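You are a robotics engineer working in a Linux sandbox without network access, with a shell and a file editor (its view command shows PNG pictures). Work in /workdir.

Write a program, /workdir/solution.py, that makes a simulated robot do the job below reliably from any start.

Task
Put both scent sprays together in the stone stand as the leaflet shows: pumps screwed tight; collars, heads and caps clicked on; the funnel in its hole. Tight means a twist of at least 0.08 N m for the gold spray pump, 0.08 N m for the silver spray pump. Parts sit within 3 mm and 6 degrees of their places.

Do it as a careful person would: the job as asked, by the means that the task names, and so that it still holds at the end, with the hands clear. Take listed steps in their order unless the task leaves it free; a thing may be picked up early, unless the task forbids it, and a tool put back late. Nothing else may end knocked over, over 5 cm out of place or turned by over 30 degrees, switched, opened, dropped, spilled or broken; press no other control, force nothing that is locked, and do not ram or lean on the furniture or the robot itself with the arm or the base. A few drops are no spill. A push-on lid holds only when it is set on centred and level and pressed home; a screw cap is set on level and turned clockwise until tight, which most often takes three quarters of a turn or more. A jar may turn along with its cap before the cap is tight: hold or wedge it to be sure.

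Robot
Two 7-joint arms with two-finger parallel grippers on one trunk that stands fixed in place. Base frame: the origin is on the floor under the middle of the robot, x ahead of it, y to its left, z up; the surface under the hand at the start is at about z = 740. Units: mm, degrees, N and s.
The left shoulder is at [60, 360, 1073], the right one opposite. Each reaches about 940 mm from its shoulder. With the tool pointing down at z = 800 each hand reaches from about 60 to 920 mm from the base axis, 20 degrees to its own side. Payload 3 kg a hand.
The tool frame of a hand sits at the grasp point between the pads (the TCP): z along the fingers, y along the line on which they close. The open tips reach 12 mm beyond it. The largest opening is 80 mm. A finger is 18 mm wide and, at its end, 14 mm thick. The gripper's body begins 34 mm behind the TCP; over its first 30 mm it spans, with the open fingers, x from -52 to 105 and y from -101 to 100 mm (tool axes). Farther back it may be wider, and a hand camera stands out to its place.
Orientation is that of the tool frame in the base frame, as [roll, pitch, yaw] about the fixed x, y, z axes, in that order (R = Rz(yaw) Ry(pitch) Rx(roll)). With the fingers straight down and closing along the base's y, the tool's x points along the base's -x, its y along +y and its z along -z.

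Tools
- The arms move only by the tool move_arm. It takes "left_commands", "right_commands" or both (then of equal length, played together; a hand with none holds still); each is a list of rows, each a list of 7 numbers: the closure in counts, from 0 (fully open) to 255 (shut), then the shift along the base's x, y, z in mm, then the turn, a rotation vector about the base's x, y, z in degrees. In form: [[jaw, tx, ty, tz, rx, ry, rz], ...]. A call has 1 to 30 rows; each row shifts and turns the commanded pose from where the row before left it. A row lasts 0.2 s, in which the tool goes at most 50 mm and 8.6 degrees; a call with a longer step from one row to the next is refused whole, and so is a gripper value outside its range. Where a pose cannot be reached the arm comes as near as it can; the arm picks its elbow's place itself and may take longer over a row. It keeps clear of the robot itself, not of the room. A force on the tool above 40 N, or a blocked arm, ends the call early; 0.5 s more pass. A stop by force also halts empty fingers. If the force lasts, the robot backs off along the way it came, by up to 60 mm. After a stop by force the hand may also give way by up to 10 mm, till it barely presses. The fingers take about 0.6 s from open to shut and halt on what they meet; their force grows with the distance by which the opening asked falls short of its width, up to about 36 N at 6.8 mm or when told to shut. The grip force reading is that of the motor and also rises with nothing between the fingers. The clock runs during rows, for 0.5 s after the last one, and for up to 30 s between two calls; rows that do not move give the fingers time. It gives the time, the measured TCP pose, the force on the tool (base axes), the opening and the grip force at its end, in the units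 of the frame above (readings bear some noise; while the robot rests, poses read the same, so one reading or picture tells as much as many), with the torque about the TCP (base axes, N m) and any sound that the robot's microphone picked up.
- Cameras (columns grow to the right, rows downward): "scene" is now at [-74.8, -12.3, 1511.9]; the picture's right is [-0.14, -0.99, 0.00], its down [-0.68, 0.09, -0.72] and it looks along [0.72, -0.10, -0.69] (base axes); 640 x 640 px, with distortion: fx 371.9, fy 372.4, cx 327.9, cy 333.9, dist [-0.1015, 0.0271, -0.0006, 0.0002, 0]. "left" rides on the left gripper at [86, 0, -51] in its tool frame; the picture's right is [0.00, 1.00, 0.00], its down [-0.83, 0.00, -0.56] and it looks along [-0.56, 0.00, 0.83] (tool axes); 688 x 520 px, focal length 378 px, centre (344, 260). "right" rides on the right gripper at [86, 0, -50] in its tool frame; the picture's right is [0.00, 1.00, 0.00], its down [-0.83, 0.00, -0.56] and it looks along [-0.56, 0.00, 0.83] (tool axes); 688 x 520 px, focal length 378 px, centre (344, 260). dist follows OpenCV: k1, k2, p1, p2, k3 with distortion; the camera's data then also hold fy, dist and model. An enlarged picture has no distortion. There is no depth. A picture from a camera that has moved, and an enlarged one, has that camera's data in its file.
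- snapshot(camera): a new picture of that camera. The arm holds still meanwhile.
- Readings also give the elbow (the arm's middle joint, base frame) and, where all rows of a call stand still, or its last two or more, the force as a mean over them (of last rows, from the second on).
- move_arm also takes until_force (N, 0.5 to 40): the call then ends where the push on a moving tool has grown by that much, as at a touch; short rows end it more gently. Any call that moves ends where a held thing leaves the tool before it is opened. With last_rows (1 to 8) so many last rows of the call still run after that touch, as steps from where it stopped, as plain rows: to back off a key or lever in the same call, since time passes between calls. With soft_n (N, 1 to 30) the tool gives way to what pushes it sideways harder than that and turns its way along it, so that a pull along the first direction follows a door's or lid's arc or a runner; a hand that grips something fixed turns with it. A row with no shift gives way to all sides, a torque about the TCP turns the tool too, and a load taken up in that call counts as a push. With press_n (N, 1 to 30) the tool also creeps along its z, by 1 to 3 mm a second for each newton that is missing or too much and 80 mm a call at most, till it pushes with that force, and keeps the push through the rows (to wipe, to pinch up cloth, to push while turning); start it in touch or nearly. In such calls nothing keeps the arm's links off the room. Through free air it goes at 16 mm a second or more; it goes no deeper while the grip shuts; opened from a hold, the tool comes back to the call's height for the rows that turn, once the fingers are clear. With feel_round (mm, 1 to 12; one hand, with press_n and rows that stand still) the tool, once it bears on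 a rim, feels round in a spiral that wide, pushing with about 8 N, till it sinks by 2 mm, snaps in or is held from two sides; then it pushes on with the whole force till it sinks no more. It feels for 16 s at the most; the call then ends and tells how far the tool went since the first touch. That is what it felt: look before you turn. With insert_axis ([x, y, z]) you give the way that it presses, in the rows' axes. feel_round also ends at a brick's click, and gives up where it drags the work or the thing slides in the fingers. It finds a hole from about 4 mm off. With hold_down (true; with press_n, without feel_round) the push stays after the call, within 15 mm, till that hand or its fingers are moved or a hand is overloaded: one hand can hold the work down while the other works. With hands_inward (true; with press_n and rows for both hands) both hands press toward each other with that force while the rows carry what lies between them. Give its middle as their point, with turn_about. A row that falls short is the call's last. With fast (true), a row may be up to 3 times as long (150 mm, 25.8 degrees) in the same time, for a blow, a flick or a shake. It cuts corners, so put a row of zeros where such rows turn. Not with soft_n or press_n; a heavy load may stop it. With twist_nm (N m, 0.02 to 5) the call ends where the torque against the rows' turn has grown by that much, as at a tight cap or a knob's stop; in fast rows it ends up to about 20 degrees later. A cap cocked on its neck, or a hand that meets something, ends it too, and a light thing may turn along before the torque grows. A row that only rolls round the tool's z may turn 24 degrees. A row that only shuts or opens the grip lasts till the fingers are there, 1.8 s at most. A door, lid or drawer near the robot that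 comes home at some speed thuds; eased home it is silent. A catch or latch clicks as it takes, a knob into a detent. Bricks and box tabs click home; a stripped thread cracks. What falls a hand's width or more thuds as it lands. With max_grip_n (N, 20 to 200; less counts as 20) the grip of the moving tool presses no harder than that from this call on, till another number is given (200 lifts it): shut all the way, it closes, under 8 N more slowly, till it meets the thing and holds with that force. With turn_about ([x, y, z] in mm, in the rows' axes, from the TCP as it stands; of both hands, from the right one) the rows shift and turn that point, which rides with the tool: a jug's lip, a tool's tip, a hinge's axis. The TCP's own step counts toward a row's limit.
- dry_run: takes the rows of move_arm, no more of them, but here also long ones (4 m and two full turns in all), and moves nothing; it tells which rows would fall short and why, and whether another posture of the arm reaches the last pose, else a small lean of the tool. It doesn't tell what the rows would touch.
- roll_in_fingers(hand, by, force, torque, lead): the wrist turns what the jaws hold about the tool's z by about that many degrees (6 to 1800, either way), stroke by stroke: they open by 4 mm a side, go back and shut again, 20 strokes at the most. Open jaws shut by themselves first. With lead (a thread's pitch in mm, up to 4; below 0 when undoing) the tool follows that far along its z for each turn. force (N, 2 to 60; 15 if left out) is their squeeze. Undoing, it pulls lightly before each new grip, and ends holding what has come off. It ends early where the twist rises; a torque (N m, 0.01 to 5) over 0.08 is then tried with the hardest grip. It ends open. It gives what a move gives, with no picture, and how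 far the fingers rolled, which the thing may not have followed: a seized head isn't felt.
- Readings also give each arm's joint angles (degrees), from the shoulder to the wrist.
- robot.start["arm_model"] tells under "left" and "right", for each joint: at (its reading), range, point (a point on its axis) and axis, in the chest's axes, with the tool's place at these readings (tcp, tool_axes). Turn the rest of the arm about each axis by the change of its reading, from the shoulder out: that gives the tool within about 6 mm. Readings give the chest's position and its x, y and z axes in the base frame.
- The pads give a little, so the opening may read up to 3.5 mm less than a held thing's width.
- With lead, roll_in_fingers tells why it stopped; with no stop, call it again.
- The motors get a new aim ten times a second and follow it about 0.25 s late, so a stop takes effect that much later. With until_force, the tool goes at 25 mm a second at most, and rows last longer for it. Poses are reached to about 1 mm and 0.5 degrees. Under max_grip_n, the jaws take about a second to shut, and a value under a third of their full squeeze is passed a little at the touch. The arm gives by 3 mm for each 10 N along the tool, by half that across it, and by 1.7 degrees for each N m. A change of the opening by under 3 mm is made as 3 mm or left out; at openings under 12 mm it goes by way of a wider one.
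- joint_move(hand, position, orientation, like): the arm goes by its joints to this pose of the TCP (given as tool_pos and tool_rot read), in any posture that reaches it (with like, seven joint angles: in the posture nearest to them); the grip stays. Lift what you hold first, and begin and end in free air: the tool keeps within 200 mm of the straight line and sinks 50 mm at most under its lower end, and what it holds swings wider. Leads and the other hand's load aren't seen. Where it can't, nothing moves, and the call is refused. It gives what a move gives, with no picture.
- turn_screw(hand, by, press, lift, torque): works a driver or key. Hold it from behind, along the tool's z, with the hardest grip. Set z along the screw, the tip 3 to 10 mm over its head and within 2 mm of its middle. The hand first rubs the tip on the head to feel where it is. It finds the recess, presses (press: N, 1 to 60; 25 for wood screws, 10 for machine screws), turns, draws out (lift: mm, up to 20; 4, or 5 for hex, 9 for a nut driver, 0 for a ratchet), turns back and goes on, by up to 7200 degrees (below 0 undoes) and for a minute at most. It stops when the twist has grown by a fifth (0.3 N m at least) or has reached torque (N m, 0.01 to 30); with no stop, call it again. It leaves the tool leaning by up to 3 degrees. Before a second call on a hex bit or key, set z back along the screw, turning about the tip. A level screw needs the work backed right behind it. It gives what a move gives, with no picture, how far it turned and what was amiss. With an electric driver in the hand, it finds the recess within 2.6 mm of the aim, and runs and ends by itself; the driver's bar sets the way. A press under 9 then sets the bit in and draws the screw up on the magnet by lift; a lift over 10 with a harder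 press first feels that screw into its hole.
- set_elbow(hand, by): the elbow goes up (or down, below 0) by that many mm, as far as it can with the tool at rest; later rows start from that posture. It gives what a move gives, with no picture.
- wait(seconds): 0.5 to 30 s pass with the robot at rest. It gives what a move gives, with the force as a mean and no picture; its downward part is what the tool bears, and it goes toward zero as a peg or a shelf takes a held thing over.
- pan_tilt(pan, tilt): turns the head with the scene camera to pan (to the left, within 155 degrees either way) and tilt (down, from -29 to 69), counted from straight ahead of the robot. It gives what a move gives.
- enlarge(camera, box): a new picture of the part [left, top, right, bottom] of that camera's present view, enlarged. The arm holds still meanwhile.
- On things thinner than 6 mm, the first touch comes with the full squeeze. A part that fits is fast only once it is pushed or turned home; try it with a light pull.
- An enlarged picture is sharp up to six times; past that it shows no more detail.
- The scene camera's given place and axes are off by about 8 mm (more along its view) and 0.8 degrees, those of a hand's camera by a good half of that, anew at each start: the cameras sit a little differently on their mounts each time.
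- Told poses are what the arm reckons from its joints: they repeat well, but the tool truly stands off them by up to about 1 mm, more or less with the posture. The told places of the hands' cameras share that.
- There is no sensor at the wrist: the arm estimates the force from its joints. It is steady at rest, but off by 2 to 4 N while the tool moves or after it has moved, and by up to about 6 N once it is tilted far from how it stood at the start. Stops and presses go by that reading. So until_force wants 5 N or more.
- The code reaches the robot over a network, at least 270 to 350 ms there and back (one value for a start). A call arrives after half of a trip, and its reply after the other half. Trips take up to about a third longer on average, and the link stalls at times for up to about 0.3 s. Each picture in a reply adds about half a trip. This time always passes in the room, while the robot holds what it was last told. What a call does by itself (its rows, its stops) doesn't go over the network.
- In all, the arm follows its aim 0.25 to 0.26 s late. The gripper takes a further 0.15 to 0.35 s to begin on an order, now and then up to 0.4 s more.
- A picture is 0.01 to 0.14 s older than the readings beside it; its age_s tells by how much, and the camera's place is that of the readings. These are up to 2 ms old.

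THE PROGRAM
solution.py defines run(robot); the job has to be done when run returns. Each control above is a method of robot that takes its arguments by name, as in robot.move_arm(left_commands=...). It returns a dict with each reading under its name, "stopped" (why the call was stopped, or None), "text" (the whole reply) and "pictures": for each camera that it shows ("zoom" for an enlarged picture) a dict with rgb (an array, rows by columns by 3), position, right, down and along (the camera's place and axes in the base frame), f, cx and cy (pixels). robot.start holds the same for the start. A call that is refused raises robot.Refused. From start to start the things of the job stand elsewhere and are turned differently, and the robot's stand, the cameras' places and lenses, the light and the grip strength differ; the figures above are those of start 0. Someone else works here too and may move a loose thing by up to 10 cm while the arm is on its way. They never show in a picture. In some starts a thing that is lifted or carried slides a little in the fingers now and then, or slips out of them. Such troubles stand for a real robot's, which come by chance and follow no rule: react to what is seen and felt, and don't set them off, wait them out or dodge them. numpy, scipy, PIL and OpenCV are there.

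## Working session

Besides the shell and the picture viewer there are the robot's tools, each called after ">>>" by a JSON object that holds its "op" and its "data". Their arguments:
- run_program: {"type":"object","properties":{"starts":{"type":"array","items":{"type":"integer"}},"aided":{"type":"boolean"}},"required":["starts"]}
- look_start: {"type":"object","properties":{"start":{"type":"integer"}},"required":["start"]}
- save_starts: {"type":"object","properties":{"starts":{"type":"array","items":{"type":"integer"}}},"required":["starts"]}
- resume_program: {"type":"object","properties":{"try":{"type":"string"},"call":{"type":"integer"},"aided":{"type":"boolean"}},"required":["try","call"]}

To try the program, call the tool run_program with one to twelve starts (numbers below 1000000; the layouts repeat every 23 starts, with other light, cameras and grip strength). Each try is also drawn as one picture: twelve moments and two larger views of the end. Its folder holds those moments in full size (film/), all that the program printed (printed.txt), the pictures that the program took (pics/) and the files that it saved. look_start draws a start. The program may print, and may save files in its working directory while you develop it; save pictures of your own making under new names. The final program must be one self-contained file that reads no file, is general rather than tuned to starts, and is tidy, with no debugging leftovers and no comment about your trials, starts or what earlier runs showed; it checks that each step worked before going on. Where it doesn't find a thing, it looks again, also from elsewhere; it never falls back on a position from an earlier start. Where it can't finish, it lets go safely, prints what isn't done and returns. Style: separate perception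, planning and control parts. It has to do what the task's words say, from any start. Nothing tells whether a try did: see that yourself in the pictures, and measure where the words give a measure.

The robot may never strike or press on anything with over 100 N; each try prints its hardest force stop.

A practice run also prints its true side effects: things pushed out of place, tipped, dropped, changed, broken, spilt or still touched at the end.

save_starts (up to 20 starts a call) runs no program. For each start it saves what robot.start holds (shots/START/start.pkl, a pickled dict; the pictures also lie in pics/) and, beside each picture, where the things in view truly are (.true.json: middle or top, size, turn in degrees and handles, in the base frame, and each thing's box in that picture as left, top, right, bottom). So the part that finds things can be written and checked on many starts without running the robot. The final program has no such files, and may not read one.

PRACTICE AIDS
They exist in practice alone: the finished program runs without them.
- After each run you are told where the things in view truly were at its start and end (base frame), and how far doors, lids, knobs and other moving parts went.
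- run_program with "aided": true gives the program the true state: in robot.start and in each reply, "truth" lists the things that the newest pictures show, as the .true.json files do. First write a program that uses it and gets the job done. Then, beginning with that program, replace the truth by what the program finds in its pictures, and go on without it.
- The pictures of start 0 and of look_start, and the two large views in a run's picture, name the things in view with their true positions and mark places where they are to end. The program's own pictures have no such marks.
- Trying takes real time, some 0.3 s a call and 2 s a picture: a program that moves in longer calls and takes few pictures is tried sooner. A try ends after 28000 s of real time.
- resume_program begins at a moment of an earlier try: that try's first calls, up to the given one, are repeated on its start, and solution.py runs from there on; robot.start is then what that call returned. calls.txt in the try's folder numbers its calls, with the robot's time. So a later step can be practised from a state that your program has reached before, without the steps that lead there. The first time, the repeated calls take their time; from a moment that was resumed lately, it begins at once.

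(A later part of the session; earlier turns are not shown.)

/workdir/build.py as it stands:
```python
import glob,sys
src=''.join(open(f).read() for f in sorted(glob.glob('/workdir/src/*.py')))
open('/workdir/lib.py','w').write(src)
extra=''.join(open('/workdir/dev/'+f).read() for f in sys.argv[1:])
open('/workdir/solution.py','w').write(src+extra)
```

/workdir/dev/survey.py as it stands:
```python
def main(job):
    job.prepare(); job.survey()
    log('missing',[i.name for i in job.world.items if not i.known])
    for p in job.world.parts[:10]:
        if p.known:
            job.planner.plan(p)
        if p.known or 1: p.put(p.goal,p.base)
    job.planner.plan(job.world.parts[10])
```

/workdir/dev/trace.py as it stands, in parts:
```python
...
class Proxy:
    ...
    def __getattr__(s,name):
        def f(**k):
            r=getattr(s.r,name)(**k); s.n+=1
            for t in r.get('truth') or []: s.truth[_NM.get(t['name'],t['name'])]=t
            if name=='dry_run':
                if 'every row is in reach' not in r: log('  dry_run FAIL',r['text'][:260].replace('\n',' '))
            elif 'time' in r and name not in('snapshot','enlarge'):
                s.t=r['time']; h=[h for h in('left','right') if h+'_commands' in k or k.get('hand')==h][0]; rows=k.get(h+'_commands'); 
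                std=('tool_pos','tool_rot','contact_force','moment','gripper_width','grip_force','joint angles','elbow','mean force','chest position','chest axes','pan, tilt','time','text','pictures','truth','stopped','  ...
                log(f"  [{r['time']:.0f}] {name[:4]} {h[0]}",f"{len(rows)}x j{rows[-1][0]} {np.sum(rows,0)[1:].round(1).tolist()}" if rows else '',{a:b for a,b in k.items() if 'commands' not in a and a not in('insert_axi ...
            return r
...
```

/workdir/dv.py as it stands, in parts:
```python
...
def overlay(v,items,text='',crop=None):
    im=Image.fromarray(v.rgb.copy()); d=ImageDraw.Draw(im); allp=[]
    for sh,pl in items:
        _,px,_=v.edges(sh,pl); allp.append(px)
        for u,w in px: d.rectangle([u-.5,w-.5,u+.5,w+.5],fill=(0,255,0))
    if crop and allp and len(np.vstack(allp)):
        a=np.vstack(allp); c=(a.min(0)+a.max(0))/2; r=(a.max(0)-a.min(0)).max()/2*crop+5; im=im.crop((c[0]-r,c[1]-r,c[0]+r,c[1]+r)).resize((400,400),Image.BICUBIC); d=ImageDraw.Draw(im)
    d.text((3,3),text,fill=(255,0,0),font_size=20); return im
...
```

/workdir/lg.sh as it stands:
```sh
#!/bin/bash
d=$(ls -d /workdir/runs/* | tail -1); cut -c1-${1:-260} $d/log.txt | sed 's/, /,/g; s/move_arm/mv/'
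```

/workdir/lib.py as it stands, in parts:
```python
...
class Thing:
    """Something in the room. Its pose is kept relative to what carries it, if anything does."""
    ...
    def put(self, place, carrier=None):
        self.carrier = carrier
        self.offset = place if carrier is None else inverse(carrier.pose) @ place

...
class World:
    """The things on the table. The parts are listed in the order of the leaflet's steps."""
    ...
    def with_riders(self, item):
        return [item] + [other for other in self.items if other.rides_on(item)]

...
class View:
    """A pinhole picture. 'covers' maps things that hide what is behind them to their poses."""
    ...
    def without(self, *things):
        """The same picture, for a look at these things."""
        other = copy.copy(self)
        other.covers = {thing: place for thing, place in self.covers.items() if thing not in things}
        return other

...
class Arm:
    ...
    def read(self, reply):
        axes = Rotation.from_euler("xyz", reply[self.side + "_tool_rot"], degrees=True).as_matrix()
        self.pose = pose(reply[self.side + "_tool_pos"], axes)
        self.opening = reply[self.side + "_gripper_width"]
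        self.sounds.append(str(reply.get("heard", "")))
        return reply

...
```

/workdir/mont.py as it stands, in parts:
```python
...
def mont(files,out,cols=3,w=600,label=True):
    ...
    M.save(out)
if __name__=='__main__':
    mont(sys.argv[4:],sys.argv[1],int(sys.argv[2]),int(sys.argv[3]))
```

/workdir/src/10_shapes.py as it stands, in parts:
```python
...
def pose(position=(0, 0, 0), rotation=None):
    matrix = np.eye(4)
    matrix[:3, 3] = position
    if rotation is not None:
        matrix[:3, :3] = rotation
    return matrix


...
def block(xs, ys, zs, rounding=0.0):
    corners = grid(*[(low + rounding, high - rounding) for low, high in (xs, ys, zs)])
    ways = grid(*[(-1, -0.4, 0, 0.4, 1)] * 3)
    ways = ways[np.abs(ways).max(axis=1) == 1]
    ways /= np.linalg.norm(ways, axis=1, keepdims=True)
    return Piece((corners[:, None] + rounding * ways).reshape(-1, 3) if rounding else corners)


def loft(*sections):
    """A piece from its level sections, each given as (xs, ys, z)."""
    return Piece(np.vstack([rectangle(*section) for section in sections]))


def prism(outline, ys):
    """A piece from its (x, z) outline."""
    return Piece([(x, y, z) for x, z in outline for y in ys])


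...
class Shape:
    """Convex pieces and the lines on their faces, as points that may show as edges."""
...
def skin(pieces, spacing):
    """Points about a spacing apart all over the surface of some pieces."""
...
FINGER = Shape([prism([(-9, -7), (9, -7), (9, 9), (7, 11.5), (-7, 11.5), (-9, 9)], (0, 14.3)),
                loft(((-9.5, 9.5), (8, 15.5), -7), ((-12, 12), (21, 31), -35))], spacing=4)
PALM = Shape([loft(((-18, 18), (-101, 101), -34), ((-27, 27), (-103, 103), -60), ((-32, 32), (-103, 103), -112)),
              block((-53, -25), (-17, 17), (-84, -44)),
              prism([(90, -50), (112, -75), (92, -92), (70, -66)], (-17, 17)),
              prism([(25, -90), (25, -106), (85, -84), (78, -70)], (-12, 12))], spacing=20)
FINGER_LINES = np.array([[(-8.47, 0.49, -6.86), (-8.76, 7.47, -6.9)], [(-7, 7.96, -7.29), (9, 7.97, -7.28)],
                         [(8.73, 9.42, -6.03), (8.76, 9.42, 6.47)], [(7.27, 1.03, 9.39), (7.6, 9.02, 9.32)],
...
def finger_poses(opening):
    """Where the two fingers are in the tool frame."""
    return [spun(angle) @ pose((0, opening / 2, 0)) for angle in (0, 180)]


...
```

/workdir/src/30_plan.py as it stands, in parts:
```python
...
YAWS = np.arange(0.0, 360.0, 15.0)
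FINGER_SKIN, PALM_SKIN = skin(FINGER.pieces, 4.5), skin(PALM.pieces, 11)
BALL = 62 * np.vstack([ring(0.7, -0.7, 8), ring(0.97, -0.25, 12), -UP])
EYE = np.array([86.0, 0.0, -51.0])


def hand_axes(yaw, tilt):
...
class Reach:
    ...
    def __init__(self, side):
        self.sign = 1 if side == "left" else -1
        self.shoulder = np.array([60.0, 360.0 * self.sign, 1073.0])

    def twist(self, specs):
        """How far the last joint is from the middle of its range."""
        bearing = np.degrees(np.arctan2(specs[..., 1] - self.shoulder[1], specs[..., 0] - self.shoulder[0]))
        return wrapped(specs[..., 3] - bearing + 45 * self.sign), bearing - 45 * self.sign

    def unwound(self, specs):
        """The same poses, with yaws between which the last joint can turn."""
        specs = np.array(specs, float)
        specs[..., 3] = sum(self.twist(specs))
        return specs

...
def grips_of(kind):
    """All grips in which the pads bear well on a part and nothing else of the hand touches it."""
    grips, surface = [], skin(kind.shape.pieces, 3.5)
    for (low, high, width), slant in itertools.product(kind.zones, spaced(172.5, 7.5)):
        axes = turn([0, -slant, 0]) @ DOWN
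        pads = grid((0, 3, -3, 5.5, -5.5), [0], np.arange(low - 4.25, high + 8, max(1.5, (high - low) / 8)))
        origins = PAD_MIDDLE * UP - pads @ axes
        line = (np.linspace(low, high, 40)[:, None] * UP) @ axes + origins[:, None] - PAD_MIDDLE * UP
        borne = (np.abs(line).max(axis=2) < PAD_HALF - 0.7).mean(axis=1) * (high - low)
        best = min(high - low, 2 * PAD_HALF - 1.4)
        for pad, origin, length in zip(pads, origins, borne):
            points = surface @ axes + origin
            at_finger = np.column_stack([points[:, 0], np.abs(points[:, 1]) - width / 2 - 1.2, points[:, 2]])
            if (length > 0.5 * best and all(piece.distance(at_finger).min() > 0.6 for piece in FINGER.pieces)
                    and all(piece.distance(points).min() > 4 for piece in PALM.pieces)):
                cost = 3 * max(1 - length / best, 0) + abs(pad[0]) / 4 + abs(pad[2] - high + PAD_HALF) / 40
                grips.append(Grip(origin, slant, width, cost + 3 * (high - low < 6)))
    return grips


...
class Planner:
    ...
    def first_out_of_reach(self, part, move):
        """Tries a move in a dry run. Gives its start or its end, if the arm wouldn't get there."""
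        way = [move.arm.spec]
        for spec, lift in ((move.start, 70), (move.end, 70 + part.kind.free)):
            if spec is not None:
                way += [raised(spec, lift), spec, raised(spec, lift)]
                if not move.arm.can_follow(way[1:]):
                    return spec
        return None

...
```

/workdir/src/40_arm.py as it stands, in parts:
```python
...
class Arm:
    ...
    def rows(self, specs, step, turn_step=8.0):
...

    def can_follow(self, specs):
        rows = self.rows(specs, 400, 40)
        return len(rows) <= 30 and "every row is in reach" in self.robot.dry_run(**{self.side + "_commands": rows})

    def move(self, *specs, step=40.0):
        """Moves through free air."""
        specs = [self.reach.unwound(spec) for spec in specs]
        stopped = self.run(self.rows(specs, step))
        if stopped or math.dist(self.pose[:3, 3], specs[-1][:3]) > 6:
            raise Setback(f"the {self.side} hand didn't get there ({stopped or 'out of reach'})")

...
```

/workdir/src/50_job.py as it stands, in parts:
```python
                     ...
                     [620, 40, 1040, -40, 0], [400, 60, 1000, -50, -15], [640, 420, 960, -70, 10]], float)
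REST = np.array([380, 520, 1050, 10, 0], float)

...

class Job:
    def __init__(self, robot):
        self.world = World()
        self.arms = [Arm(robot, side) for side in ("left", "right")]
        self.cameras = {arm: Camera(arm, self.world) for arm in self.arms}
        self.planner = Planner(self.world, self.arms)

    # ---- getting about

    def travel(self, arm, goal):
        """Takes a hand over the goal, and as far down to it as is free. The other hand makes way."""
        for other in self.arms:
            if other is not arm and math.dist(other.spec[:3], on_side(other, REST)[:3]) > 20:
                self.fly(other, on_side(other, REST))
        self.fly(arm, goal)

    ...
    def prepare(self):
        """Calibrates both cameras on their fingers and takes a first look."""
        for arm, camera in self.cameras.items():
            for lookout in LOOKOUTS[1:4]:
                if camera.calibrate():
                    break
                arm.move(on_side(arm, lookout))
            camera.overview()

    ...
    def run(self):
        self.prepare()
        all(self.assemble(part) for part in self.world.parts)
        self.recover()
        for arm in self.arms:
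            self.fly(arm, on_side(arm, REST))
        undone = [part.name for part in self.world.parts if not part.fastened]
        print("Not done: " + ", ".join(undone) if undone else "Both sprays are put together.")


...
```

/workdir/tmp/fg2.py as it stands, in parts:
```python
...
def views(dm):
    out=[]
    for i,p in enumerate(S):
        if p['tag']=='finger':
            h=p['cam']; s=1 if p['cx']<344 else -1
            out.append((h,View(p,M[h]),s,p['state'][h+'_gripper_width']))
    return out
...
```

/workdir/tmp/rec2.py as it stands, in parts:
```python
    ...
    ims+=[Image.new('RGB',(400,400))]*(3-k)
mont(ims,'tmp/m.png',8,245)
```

```bash
cd /workdir && python3 - <<'E'
import re
s=open('src/10_shapes.py').read()
old=s[s.index('PALM = Shape('):s.index('FINGER_LINES')]
new='''PALM = Shape([loft(((-18, 18), (-101, 101), -34), ((-27, 27), (-103, 103), -60), ((-32, 32), (-103, 103), -112)),
              block((-53, -25), (-17, 17), (-84, -44))], spacing=20)
HAND_BODY = PALM.pieces + [prism([(90, -50), (112, -75), (92, -92), (70, -66)], (-17, 17)),    # the camera
                           prism([(25, -90), (25, -106), (85, -84), (78, -70)], (-12, 12))]    # its bracket
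'''
s=s.replace(old,new); open('src/10_shapes.py','w').write(s)
s=open('src/30_plan.py').read()
s=s.replace('skin(PALM.pieces, 11)','skin(HAND_BODY, 11)').replace('for piece in PALM.pieces','for piece in HAND_BODY'); open('src/30_plan.py','w').write(s)
E
python3 build.py trace.py survey.py
cat > rv.py <<'E'
# replay helpers for saved views
from dv import *
import sys,cv2
def rundir(d='-'):
    return sorted(glob.glob('/workdir/runs/*'))[-1] if d=='-' else sorted(glob.glob(f'/workdir/runs/{int(d):03d}_*'))[-1]
def load(d='-'): return pickle.load(open(rundir(d)+'/views.pkl','rb'))
class FakeArm:
    known,carrier=True,None
    def __init__(s,r): s.pose=r['tool']; s.opening=r['opening']; s.side=r['side']
    def rides_on(s,_): return False
    def hand(s): return [Thing(FINGER, s, p) for p in finger_poses(s.opening)] + [Thing(PALM, s, pose())]
def rebuild(r):
    W=World(); arm=FakeArm(r); by={i.name:i for i in W.items}
    for i in W.items:
        if i.name in r['world']:
            P,c=r['world'][i.name]; i.put(P, by[c] if c in by else (arm if c==r['side'] else None))
    rgb=cv2.imdecode(r['jpg'],1)
    v=View(dict(rgb=rgb,f=r['f'],cx=r['c'][0],cy=r['c'][1]),r['cam'],arm.hand()+W.known(),r['tint'])
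    return W,by,arm,v
def sheet(V,idx,out='tmp/m.png',cols=4,w=450):
    ims=[]
    for k in idx:
        r=V[k]; W,by,arm,v=rebuild(r); fits=dict(r['fits'])
        v=v.without(*[x for n in fits for x in W.with_riders(by[n])])
        ims.append(overlay(v,[(by[n].shape,P) for n,P in fits.items()],f"{k} "+','.join(fits)))
    mont(ims,out,cols,w)
if __name__=='__main__':
    V=load(sys.argv[1]); idx=[]
    for a in sys.argv[2].split(','):
        idx+=list(range(int(a.split('-')[0]),int(a.split('-')[-1])+1))
    sheet(V,[i for i in idx if i<len(V)],cols=int(sys.argv[3]) if len(sys.argv)>3 else 4,w=int(sys.argv[4]) if len(sys.argv)>4 else 450)
E
```

```text
(no output)
```

>>> {"op": "run_program", "data": {"starts": [0], "aided": true}}

```text
start 0: the program ran to its end; ended at 138 s after 176 calls; force stops 0; side effects: none; picture: runs/015_start0/film.png
truly, at the start (base frame, mm): stone stand middle [458.0, 128.0, 753.0], turned 124.0 degrees; pink flacon middle [565.0, -83.0, 777.0], turned -10.0 degrees; blue flacon middle [657.0, 56.0, 777.0], turned -151.0 degrees; little funnel middle [735.0, -325.0, 800.0], turned -90.0 degrees; gold spray pump middle [551.0, -290.0, 751.0], turned 81.0 degrees; gold collar middle [718.0, 211.0, 747.0], turned -94.0 degrees; gold spray head middle [766.0, -63.0, 748.0], turned -113.0 degrees; red flacon cap middle [667.0, -328.0, 758.0], turned 179.0 degrees; silver spray pump middle [474.0, -73.0, 751.0], turned 10.0 degrees; silver collar middle [804.0, 332.0, 747.0], turned -63.0 degrees; silver spray head middle [745.0, 102.0, 748.0], turned 163.0 degrees; blue flacon cap middle [707.0, -141.0, 758.0], turned 92.0 degrees; scent spray leaflet middle [918.0, -95.0, 873.0], turned -88.0 degrees
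truly, at the end (base frame, mm): stone stand middle [458.0, 128.0, 753.0], turned 124.0 degrees; pink flacon middle [565.0, -83.0, 777.0], turned -10.0 degrees; blue flacon middle [657.0, 56.0, 777.0], turned -151.0 degrees; little funnel middle [735.0, -325.0, 800.0], turned -90.0 degrees; gold spray pump middle [551.0, -290.0, 751.0], turned 81.0 degrees; gold collar middle [718.0, 211.0, 747.0], turned -94.0 degrees; gold spray head middle [766.0, -63.0, 748.0], turned -113.0 degrees; red flacon cap middle [667.0, -328.0, 758.0], turned 179.0 degrees; silver spray pump middle [474.0, -73.0, 751.0], turned 10.0 degrees; silver collar middle [804.0, 332.0, 747.0], turned -63.0 degrees; silver spray head middle [745.0, 102.0, 748.0], turned 163.0 degrees; blue flacon cap middle [707.0, -141.0, 758.0], turned 92.0 degrees
```

```bash
cd /workdir && ./lg.sh 220 | head -120; ./lg.sh | tail -1
```

```text
calib 0.72 [ 2.19 -2.84 -2.51] [ 0.25 -0.56 -0.05] 
leaflet 0.59 [921.0,-96.8,740.0] lean 0.0 hd 0.9 T[918.0,-95.0] [740.0,1005.0] tilt0 
calib 0.68 [-1.06 -3.07 -5.55] [-0.    0.28 -0.43] 
  [8] move r 9x j0 [-198.0,-275.7,-31.2,0.0,-0.0,-10.1]  -> [379.7,-520.2,1049.8] F[0.2,0.1,-1.4] w79.9  
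  [10] move l 4x j0 [-28.0,-128.4,-21.5,0.0,-7.9,-0.1]  -> [540.6,190.7,1039.8] F[0.1,-0.1,-0.7] w79.9  
 recog v3 ['blue flacon','blue cap'] a2514 -> 0.68 blue flacon [659.1,55.8,739.8] lean 0.0 hd 31.4 T[657.0,56.0] [740.0,814.0] tilt0 
 recog v4 ['blue cap'] a1704 -> 0.68 blue cap [710.0,-142.9,740.0] lean 0.0 hd 1.0 T[707.0,-141.0] [740.0,777.0] tilt0 
 recog v5 ['rack','gold pump','gold collar'] a807 -> 0.74 gold collar [720.9,212.3,739.9] lean 0.0 hd 0.0 T[718.0,211.0] [740.0,755.0] tilt0 
 recog v6 ['gold pump','gold head'] a297 -> 0.73 gold head [769.9,-63.6,739.9] lean 0.0 hd 1.4 T[766.0,-63.0] [740.0,756.0] tilt0 
 recog v7 ['silver pump','silver collar','funnel'] a637 -> 0.62 silver collar [806.9,334.1,740.1] lean 0.0 hd -0.4 T[804.0,332.0] [740.0,755.0] tilt0 (1.1s)
 recog v8 ['silver pump','silver head','funnel'] a127 -> 0.53 silver head [747.7,101.8,740.0] lean 0.0 hd -0.1 T[745.0,102.0] [740.0,756.0] tilt0 (1.1s)
  [23] move l 10x j0 [-160.6,329.3,10.2,-0.7,7.8,9.9]  -> [380.1,518.7,1050.0] F[-0.2,1.6,-0.6] w79.9  
  [26] move r 10x j0 [160.3,330.2,-9.8,-1.1,-7.8,9.8]  -> [539.6,-189.5,1039.3] F[-0.9,0.3,-1.9] w79.9  
 recog v10 ['pink flacon','red cap'] a2242 -> 0.59 pink flacon [566.4,-81.3,739.7] lean 0.0 hd -12.2 T[565.0,-83.0] [740.0,814.0] tilt0 
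 recog v11 ['red cap'] a1456 -> 0.71 red cap [668.6,-328.3,739.9] lean 0.0 hd -4.6 T[667.0,-328.0] [740.0,777.0] tilt0 
 recog v12 ['rack'] a12003 -> 0.73 rack [736.2,-269.8,740.7] lean 0.0 hd 89.9  
 recog v13 ['gold pump'] a184 -> 0.70 gold pump [557.1,-254.7,750.2] lean 89.8 hd -99.2 T[551.0,-290.0] [740.0,761.0] tilt90 
 recog v14 ['silver pump','funnel'] a780 -> 0.73 funnel [735.8,-324.9,782.5] lean 0.0 hd 0.5 T[735.0,-325.0] [782.0,818.0] tilt0 (2.0s)
  [37] move r 10x j0 [-159.6,-330.5,10.7,1.1,8.0,-9.8]  -> [380.6,-519.7,1050.6] F[0.5,0.5,-1.0] w79.9  
  [40] move l 10x j0 [49.9,-368.7,-10.0,-0.5,8.3,-10.0]  -> [429.9,148.6,1040.3] F[-0.2,0.8,-0.2] w79.9  
 recog v16 ['stone stand'] a14750 -> 0.65 stone stand [459.9,128.6,740.3] lean 0.0 hd 123.7 T[458.0,128.0] [740.0,766.0] tilt0 
 recog v17 ['silver pump'] a453 -> 0.54 silver pump [512.9,-66.6,750.8] lean 90.4 hd -170.3 T[474.0,-73.0] [740.0,761.0] tilt90 
missing []
  dry_run FAIL right hand would fall short: row 7,8,9 (row 7: the arm would meet the other arm; short by 62.0 mm and 16.0 degrees; no clear posture reaches the last pose from here; it does with the tool turned by [25.0
  dry_run FAIL right hand would fall short: row 7,8,9 (row 7: the arm would meet the other arm; short by 45.0 mm and 10.0 degrees; no clear posture reaches the last pose from here; it does with the tool turned by [6.0,
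plan pink flacon: left seat=True slant -7.5 o[-6.46  0.   51.28] c0.0 start [ 566.4  -81.6  791.4 -102.2   -7.5] end [488.9  85.1 800.  -56.3  -7.5] 
plan blue flacon: left seat=True slant -7.5 o[-6.46  0.   51.28] c0.0 start [ 658.9   55.7  791.5 -148.6   -7.5] end [450.1 143.3 800.  -56.3  -7.5] 
plan gold pump: right seat=True slant -60.0 o[-52.19   0.    35.8 ] c1.2 start [ 547.  -316.9  755.3   80.8   29.8] end [484.5  82.9 824.4 210.  -60. ] 
  dry_run FAIL right hand would fall short: row 6,7,8,9,10,11 (row 6: the arm would meet the other arm; short by 17.0 mm and 10.0 degrees; another posture of the arm reaches the last pose)
plan silver pump: left seat=True slant 60.0 o[52.19  0.   35.8 ] c1.2 start [ 450.7  -77.2  755.3 -170.3  -30.4] end [ 451.2  148.3  824.4 -105.    60. ] 
plan gold collar: left seat=True slant 0.0 o[ 0.    0.   16.95] c1.0 start [720.9 212.3 756.8 -60.   -0. ] end [488.8  85.3 827.3 -75.    0. ] 
plan silver collar: left seat=True slant 7.5 o[ 1.93  0.   16.82] c1.0 start [806.6 334.2 757.1 -30.    7.5] end [449.8 143.8 827.3 -75.    7.5] 
  dry_run FAIL right hand would fall short: row 6,7,8 (row 6: the arm would meet the other arm; short by 21.0 mm and 5.0 degrees; no clear posture reaches the last pose from here; it does with the tool turned by [15.0,
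  dry_run FAIL right hand would fall short: row 7,9 (row 7: the arm would meet the other arm; short by 7.0 mm and 2.0 degrees; no clear posture reaches the last pose from here; it does with the tool turned by [13.0,7.0
  dry_run FAIL right hand would fall short: row 6,7,8 (row 6: the arm would meet the other arm; short by 38.0 mm and 5.0 degrees; no clear posture reaches the last pose from here; it does with the tool turned by [29.0,
plan gold head: right seat=True slant 7.5 o[ 1.65  0.   14.72] c1.1 start [769.6 -63.7 754.7  15.    7.5] end [489.   85.2 842.1 150.    7.5] (1.8s)
plan silver head: left seat=True slant 0.0 o[ 0.    0.   12.95] c0.7 start [747.7 101.8 753.  -60.   -0. ] end [449.9 143.5 840.3 -75.    0. ] 
  dry_run FAIL right hand would fall short: row 6,7,8 (row 6: the arm would meet the other arm; short by 46.0 mm and 5.0 degrees; no clear posture reaches the last pose from here; it does with the tool turned by [11.0,
  dry_run FAIL right hand would fall short: row 9,10,11 (row 9: the arm would meet the other arm; short by 81.0 mm and 14.0 degrees; no clear posture reaches the last pose from here)
  dry_run FAIL right hand would fall short: row 6,7,8 (row 6: the arm would meet the other arm; short by 45.0 mm and 7.0 degrees; no clear posture reaches the last pose from here; it does with the tool turned by [13.0,
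  dry_run FAIL right hand would fall short: row 6,7,8 (row 6: the arm would meet the other arm; short by 45.0 mm and 1.0 degrees; no clear posture reaches the last pose from here; it does with the tool turned by [29.0,
  dry_run FAIL right hand would fall short: row 9,10,11 (row 9: the arm would meet the other arm; short by 114.0 mm and 11.0 degrees; no clear posture reaches the last pose from here; it does with the tool turned by [2
  dry_run FAIL right hand would fall short: row 7,8,9 (row 7: the arm would meet the other arm; short by 49.0 mm and 11.0 degrees; no clear posture reaches the last pose from here; it does with the tool turned by [15.0
  dry_run FAIL right hand would fall short: row 6,7,8 (row 6: the arm would meet the other arm; short by 43.0 mm and 1.0 degrees; no clear posture reaches the last pose from here; it does with the tool turned by [8.0,
  dry_run FAIL right hand would fall short: row 10,11,12 (row 10: the arm would meet the other arm; short by 93.0 mm and 21.0 degrees; no clear posture reaches the last pose from here)
  dry_run FAIL right hand would fall short: row 9,10,11 (row 9: the arm would meet the other arm; short by 113.0 mm and 4.0 degrees; no clear posture reaches the last pose from here)
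  dry_run FAIL right hand would fall short: row 8,9,10 (row 8: the arm would meet the other arm; short by 47.0 mm and 13.0 degrees; no clear posture reaches the last pose from here; it does with the tool turned by [11.
  dry_run FAIL right hand would fall short: row 6,7,8 (row 6: the arm would meet the other arm; short by 46.0 mm and 4.0 degrees; no clear posture reaches the last pose from here; it does with the tool turned by [30.0,
  dry_run FAIL right hand would fall short: row 6,7,8 (row 6: the arm would meet the other arm; short by 20.0 mm and 2.0 degrees; no clear posture reaches the last pose from here; it does with the tool turned by [11.0,
  dry_run FAIL right hand would fall short: row 11,12,13 (row 11: the arm would meet the other arm; short by 77.0 mm and 23.0 degrees; no clear posture reaches the last pose from here; it does with the tool turned by [
  dry_run FAIL right hand would fall short: row 9,10,11 (row 9: the arm would meet the other arm; short by 94.0 mm and 4.0 degrees; no clear posture reaches the last pose from here; it does with the tool turned by [0.0
  dry_run FAIL right hand would fall short: row 12,13,14 (row 12: the arm would meet the other arm; short by 39.0 mm and 13.0 degrees; no clear posture reaches the last pose from here; it does with the tool turned by [
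plan red cap: right seat=True slant 15.0 o[ 6.92  0.   28.04] c0.0 start [ 668.2 -328.7  768.8   45.    15. ] end [489.1  84.8 843.2 120.   15. ] (3.3s)
  dry_run FAIL right hand would fall short: row 7,8,9 (row 7: the arm would meet the other arm; short by 105.0 mm and 0.0 degrees; no clear posture reaches the last pose from here)
  dry_run FAIL right hand would fall short: row 7,8,9 (row 7: the arm would meet the other arm; short by 104.0 mm and 8.0 degrees; no clear posture reaches the last pose from here)
  dry_run FAIL right hand would fall short: row 7,8,9 (row 7: the arm would meet the other arm; short by 100.0 mm and 15.0 degrees; no clear posture reaches the last pose from here)
  dry_run FAIL right hand would fall short: row 8,9,10 (row 8: the arm would meet the other arm; short by 100.0 mm and 22.0 degrees; no clear posture reaches the last pose from here)
  dry_run FAIL right hand would fall short: row 8,9,10 (row 8: the arm would meet the other arm; short by 109.0 mm and 24.0 degrees; no clear posture reaches the last pose from here)
  dry_run FAIL right hand would fall short: row 9,10,11 (row 9: the arm would meet the other arm; short by 156.0 mm and 12.0 degrees; no clear posture reaches the last pose from here)
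  dry_run FAIL right hand would fall short: row 9,10,11 (row 9: the arm would meet the other arm; short by 183.0 mm and 27.0 degrees; no clear posture reaches the last pose from here)
  dry_run FAIL right hand would fall short: row 9,10,11 (row 9: the arm would meet the other arm; short by 168.0 mm and 0.0 degrees; no clear posture reaches the last pose from here)
  dry_run FAIL right hand would fall short: row 7,8,9,10 (row 7: the arm would meet the other arm; short by 8.0 mm and 2.0 degrees; no clear posture reaches the last pose from here)
  dry_run FAIL right hand would fall short: row 8,9,10 (row 8: the arm would meet the other arm; short by 79.0 mm and 29.0 degrees; no clear posture reaches the last pose from here)
  dry_run FAIL right hand would fall short: row 9,10,11 (row 9: the arm would meet the other arm; short by 45.0 mm and 20.0 degrees; no clear posture reaches the last pose from here; it does with the tool turned by [28
  dry_run FAIL right hand would fall short: row 9,10,11 (row 9: the arm would meet the other arm; short by 169.0 mm and 13.0 degrees; no clear posture reaches the last pose from here)
  dry_run FAIL right hand would fall short: row 6,7,8 (row 6: the arm would meet the other arm; short by 169.0 mm and 13.0 degrees; no clear posture reaches the last pose from here; it does with the tool turned by [20.
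  dry_run FAIL right hand would fall short: row 10,11,12 (row 10: the arm would meet the other arm; short by 67.0 mm and 35.0 degrees; no clear posture reaches the last pose from here; it does with the tool turned by [
  dry_run FAIL right hand would fall short: row 10,11,12,13 (row 10: joint 1 at its end (1 is at the shoulder); short by 82.0 mm and 29.0 degrees; no clear posture reaches the last pose from here)
  dry_run FAIL right hand would fall short: row 7,8,9 (row 7: the arm would meet the other arm; short by 100.0 mm and 8.0 degrees; no clear posture reaches the last pose from here)
  dry_run FAIL right hand would fall short: row 8,9,10 (row 8: the arm would meet the other arm; short by 159.0 mm and 31.0 degrees; no clear posture reaches the last pose from here)
  dry_run FAIL right hand would fall short: row 8,9,10,11 (row 8: the arm would meet the other arm; short by 8.0 mm and 3.0 degrees; no clear posture reaches the last pose from here)
  dry_run FAIL right hand would fall short: row 7,8,9 (row 7: the arm would meet the other arm; short by 108.0 mm and 16.0 degrees; no clear posture reaches the last pose from here)
  dry_run FAIL right hand would fall short: row 10,11,12,13,14 (row 10: joint 1 at its end (1 is at the shoulder); short by 17.0 mm and 7.0 degrees; no clear posture reaches the last pose from here)
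  dry_run FAIL right hand would fall short: row 6,7,8 (row 6: the arm would meet the other arm; short by 168.0 mm and 0.0 degrees; no clear posture reaches the last pose from here; it does with the tool turned by [-15.
  dry_run FAIL right hand would fall short: row 6,7,8 (row 6: the arm would meet the other arm; short by 158.0 mm and 24.0 degrees; no clear posture reaches the last pose from here; it does with the tool turned by [15.
  dry_run FAIL right hand would fall short: row 9,10,11 (row 9: the arm would meet the other arm; short by 100.0 mm and 29.0 degrees; no clear posture reaches the last pose from here)
  dry_run FAIL right hand would fall short: row 7,8,9,10 (row 7: the arm would meet the other arm; short by 24.0 mm and 4.0 degrees; no clear posture reaches the last pose from here)
  dry_run FAIL right hand would fall short: row 10,11,12,13 (row 10: the arm would meet the other arm; short by 92.0 mm and 27.0 degrees; no clear posture reaches the last pose from here)
plan blue cap: right seat=False slant 0.0 o[ 0.    0.   28.95] c0.2 start [ 710.  -142.9  769.    90.    -0. ] end [560. -80. 769.  75.   0.] (5.9s)
  dry_run FAIL right hand would fall short: row 7,8,9 (row 7: the arm would meet the other arm; short by 165.0 mm and 0.0 degrees; no clear posture reaches the last pose from here; it does with the tool turned by [0.0,
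  dry_run FAIL right hand would fall short: row 7,8,9 (row 7: the arm would meet the other arm; short by 193.0 mm and 19.0 degrees; no clear posture reaches the last pose from here; it does with the tool turned by [26.
  dry_run FAIL right hand would fall short: row 8,9,10 (row 8: the arm would meet the other arm; short by 271.0 mm and 14.0 degrees; no clear posture reaches the last pose from here; it does with the tool turned by [3.
  dry_run FAIL right hand would fall short: row 7,8,9 (row 7: the arm would meet the other arm; short by 258.0 mm and 6.0 degrees; no clear posture reaches the last pose from here; it does with the tool turned by [-5.0
  dry_run FAIL right hand would fall short: row 8,9,10 (row 8: the arm would meet the other arm; short by 239.0 mm and 12.0 degrees; no clear posture reaches the last pose from here; it does with the tool turned by [-1
  dry_run FAIL right hand would fall short: row 6,7,8 (row 6: the arm would meet the other arm; short by 197.0 mm and 15.0 degrees; no clear posture reaches the last pose from here; it does with the tool turned by [0.0
  dry_run FAIL right hand would fall short: row 8,9,10 (row 8: the arm would meet the other arm; short by 232.0 mm and 23.0 degrees; no clear posture reaches the last pose from here; it does with the tool turned by [0.
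  dry_run FAIL right hand would fall short: row 6,7,8 (row 6: the arm would meet the other arm; short by 203.0 mm and 20.0 degrees; another posture of the arm reaches the last pose)
  dry_run FAIL right hand would fall short: row 7,8,9 (row 7: the arm would meet the other arm; short by 215.0 mm and 5.0 degrees; no clear posture reaches the last pose from here; it does with the tool turned by [14.0
  dry_run FAIL right hand would fall short: row 7,8,9,10 (row 7: the arm would meet the other arm; short by 17.0 mm and 1.0 degrees; another posture of the arm reaches the last pose)
  dry_run FAIL right hand would fall short: row 6,7,8,9 (row 6: the arm would meet the other arm; short by 35.0 mm and 5.0 degrees; another posture of the arm reaches the last pose)
  dry_run FAIL right hand would fall short: row 7,8,9,10 (row 7: the arm would meet the other arm; short by 35.0 mm and 1.0 degrees; another posture of the arm reaches the last pose)
  dry_run FAIL right hand would fall short: row 6,7,8 (row 6: the arm would meet the other arm; short by 160.0 mm and 20.0 degrees; no clear posture reaches the last pose from here)
  dry_run FAIL right hand would fall short: row 6,7,8,9 (row 6: the arm would meet the other arm; short by 30.0 mm and 4.0 degrees; another posture of the arm reaches the last pose)
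  dry_run FAIL right hand would fall short: row 6,7,8 (row 6: joint 1,2 at its end (1 is at the shoulder); short by 107.0 mm and 11.0 degrees; another posture of the arm reaches the last pose)
  dry_run FAIL right hand would fall short: row 7,8,9,10 (row 7: the arm would meet the other arm; short by 8.0 mm and 0.0 degrees; no clear posture reaches the last pose from here; it does with the tool turned by [0.
plan funnel: right seat=True slant -52.5 o[-22.41   0.    19.4 ] c0.0 start [ 734.5 -323.6  812.1  135.   -52.5] end [419.3 187.2 780.9 165.  -52.5] (31.4s)
END real 169 cpu 58 calls 176 views 18
END real 169 cpu 58 calls 176 views 18
```

```bash
cd /workdir && python3 - <<'E'
s=open('src/40_arm.py').read()
old=s[s.index('    def can_follow'):s.index('    def move(')]
new='''    def can_follow(self, specs, other):
        """Whether the hand gets to these poses, once the other one has made way."""
        own, aside = self.rows(specs, 400, 40), other.rows([other.reach.rest], 400, 40)
        commands = {self.side + "_commands": [[self.jaw] + 6 * [0]] * len(aside) + own,
                    other.side + "_commands": aside + [[other.jaw] + 6 * [0]] * len(own)}
        return len(own + aside) <= 30 and "every row is in reach" in self.robot.dry_run(**commands)

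'''
s=s.replace(old,new); open('src/40_arm.py','w').write(s)
s=open('src/30_plan.py').read()
s=s.replace('''        self.shoulder = np.array([60.0, 360.0 * self.sign, 1073.0])
''','''        self.shoulder = np.array([60.0, 360.0 * self.sign, 1073.0])
        self.rest = self.on_side(REST)

    def on_side(self, spec):
        """A pose given for the left hand, mirrored for the right one."""
        return self.unwound(spec * (1, self.sign, 1, self.sign, 1))
''').replace('''EYE = np.array([86.0, 0.0, -51.0])
''','''EYE = np.array([86.0, 0.0, -51.0])
REST = np.array([380.0, 520, 1050, 10, 0])
''').replace('''        way = [move.arm.spec]
''','''        way, other = [], next(arm for arm in self.arms if arm is not move.arm)
''').replace('can_follow(way[1:])','can_follow(way, other)')
open('src/30_plan.py','w').write(s)
s=open('src/50_job.py').read()
a=s.index('REST = np'); b=s.index('class Job')
s=s[:a]+'\n\n'+s[b:]
s=s.replace('on_side(other, REST)','other.reach.rest').replace('on_side(arm, REST)','arm.reach.rest').replace('on_side(arm, lookout)','arm.reach.on_side(lookout)')
open('src/50_job.py','w').write(s)
s=open('dev/trace.py').read()
s=s.replace("r['text'][:260]","r['text'][:110]")
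open('dev/trace.py','w').write(s)
E
python3 build.py trace.py
```

```text
(no output)
```

>>> {"op": "run_program", "data": {"starts": [0], "aided": true}}

```text
start 0: the program ran to its end; ended at 351 s after 231 calls; force stops 0; side effects: none; picture: runs/016_start0/film.png
truly, at the start (base frame, mm): stone stand middle [458.0, 128.0, 753.0], turned 124.0 degrees; pink flacon middle [565.0, -83.0, 777.0], turned -10.0 degrees; blue flacon middle [657.0, 56.0, 777.0], turned -151.0 degrees; little funnel middle [735.0, -325.0, 800.0], turned -90.0 degrees; gold spray pump middle [551.0, -290.0, 751.0], turned 81.0 degrees; gold collar middle [718.0, 211.0, 747.0], turned -94.0 degrees; gold spray head middle [766.0, -63.0, 748.0], turned -113.0 degrees; red flacon cap middle [667.0, -328.0, 758.0], turned 179.0 degrees; silver spray pump middle [474.0, -73.0, 751.0], turned 10.0 degrees; silver collar middle [804.0, 332.0, 747.0], turned -63.0 degrees; silver spray head middle [745.0, 102.0, 748.0], turned 163.0 degrees; blue flacon cap middle [707.0, -141.0, 758.0], turned 92.0 degrees; scent spray leaflet middle [918.0, -95.0, 873.0], turned -88.0 degrees
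truly, at the end (base frame, mm): stone stand middle [458.0, 128.0, 753.0], turned 124.0 degrees; pink flacon middle [487.0, 84.0, 785.0], turned 34.0 degrees; blue flacon middle [448.0, 143.0, 785.0], turned -56.0 degrees; little funnel middle [735.0, -325.0, 800.0], turned -90.0 degrees; gold spray pump middle [551.0, -290.0, 751.0], turned 81.0 degrees; gold collar middle [718.0, 211.0, 747.0], turned -94.0 degrees; gold spray head middle [766.0, -63.0, 748.0], turned -113.0 degrees; red flacon cap middle [667.0, -328.0, 758.0], turned 179.0 degrees; silver spray pump middle [474.0, -73.0, 751.0], turned 10.0 degrees; silver collar middle [804.0, 332.0, 747.0], turned -63.0 degrees; silver spray head middle [745.0, 102.0, 748.0], turned 163.0 degrees; blue flacon cap middle [707.0, -141.0, 758.0], turned 92.0 degrees
blue flacon: it isn't on its seat
blue flacon: it lies otherwise than planned
blue flacon: it lies otherwise than planned
blue flacon: it lies otherwise than planned
blue flacon: it lies otherwise than planned
blue flacon: it lies otherwise than planned
blue flacon: it lies otherwise than planned
blue flacon: it lies otherwise than planned
blue flacon: it lies otherwise than planned
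blue flacon: it lies otherwise than planned
blue flacon: it isn't on its seat
blue flacon: it lies otherwise than planned
blue flacon: it lies otherwise than planned
blue flacon: it lies otherwise than planned
Not done: blue flacon, gold pump, silver pump, gold collar, silver collar, gold head, silver head, red cap, blue cap, funnel
```

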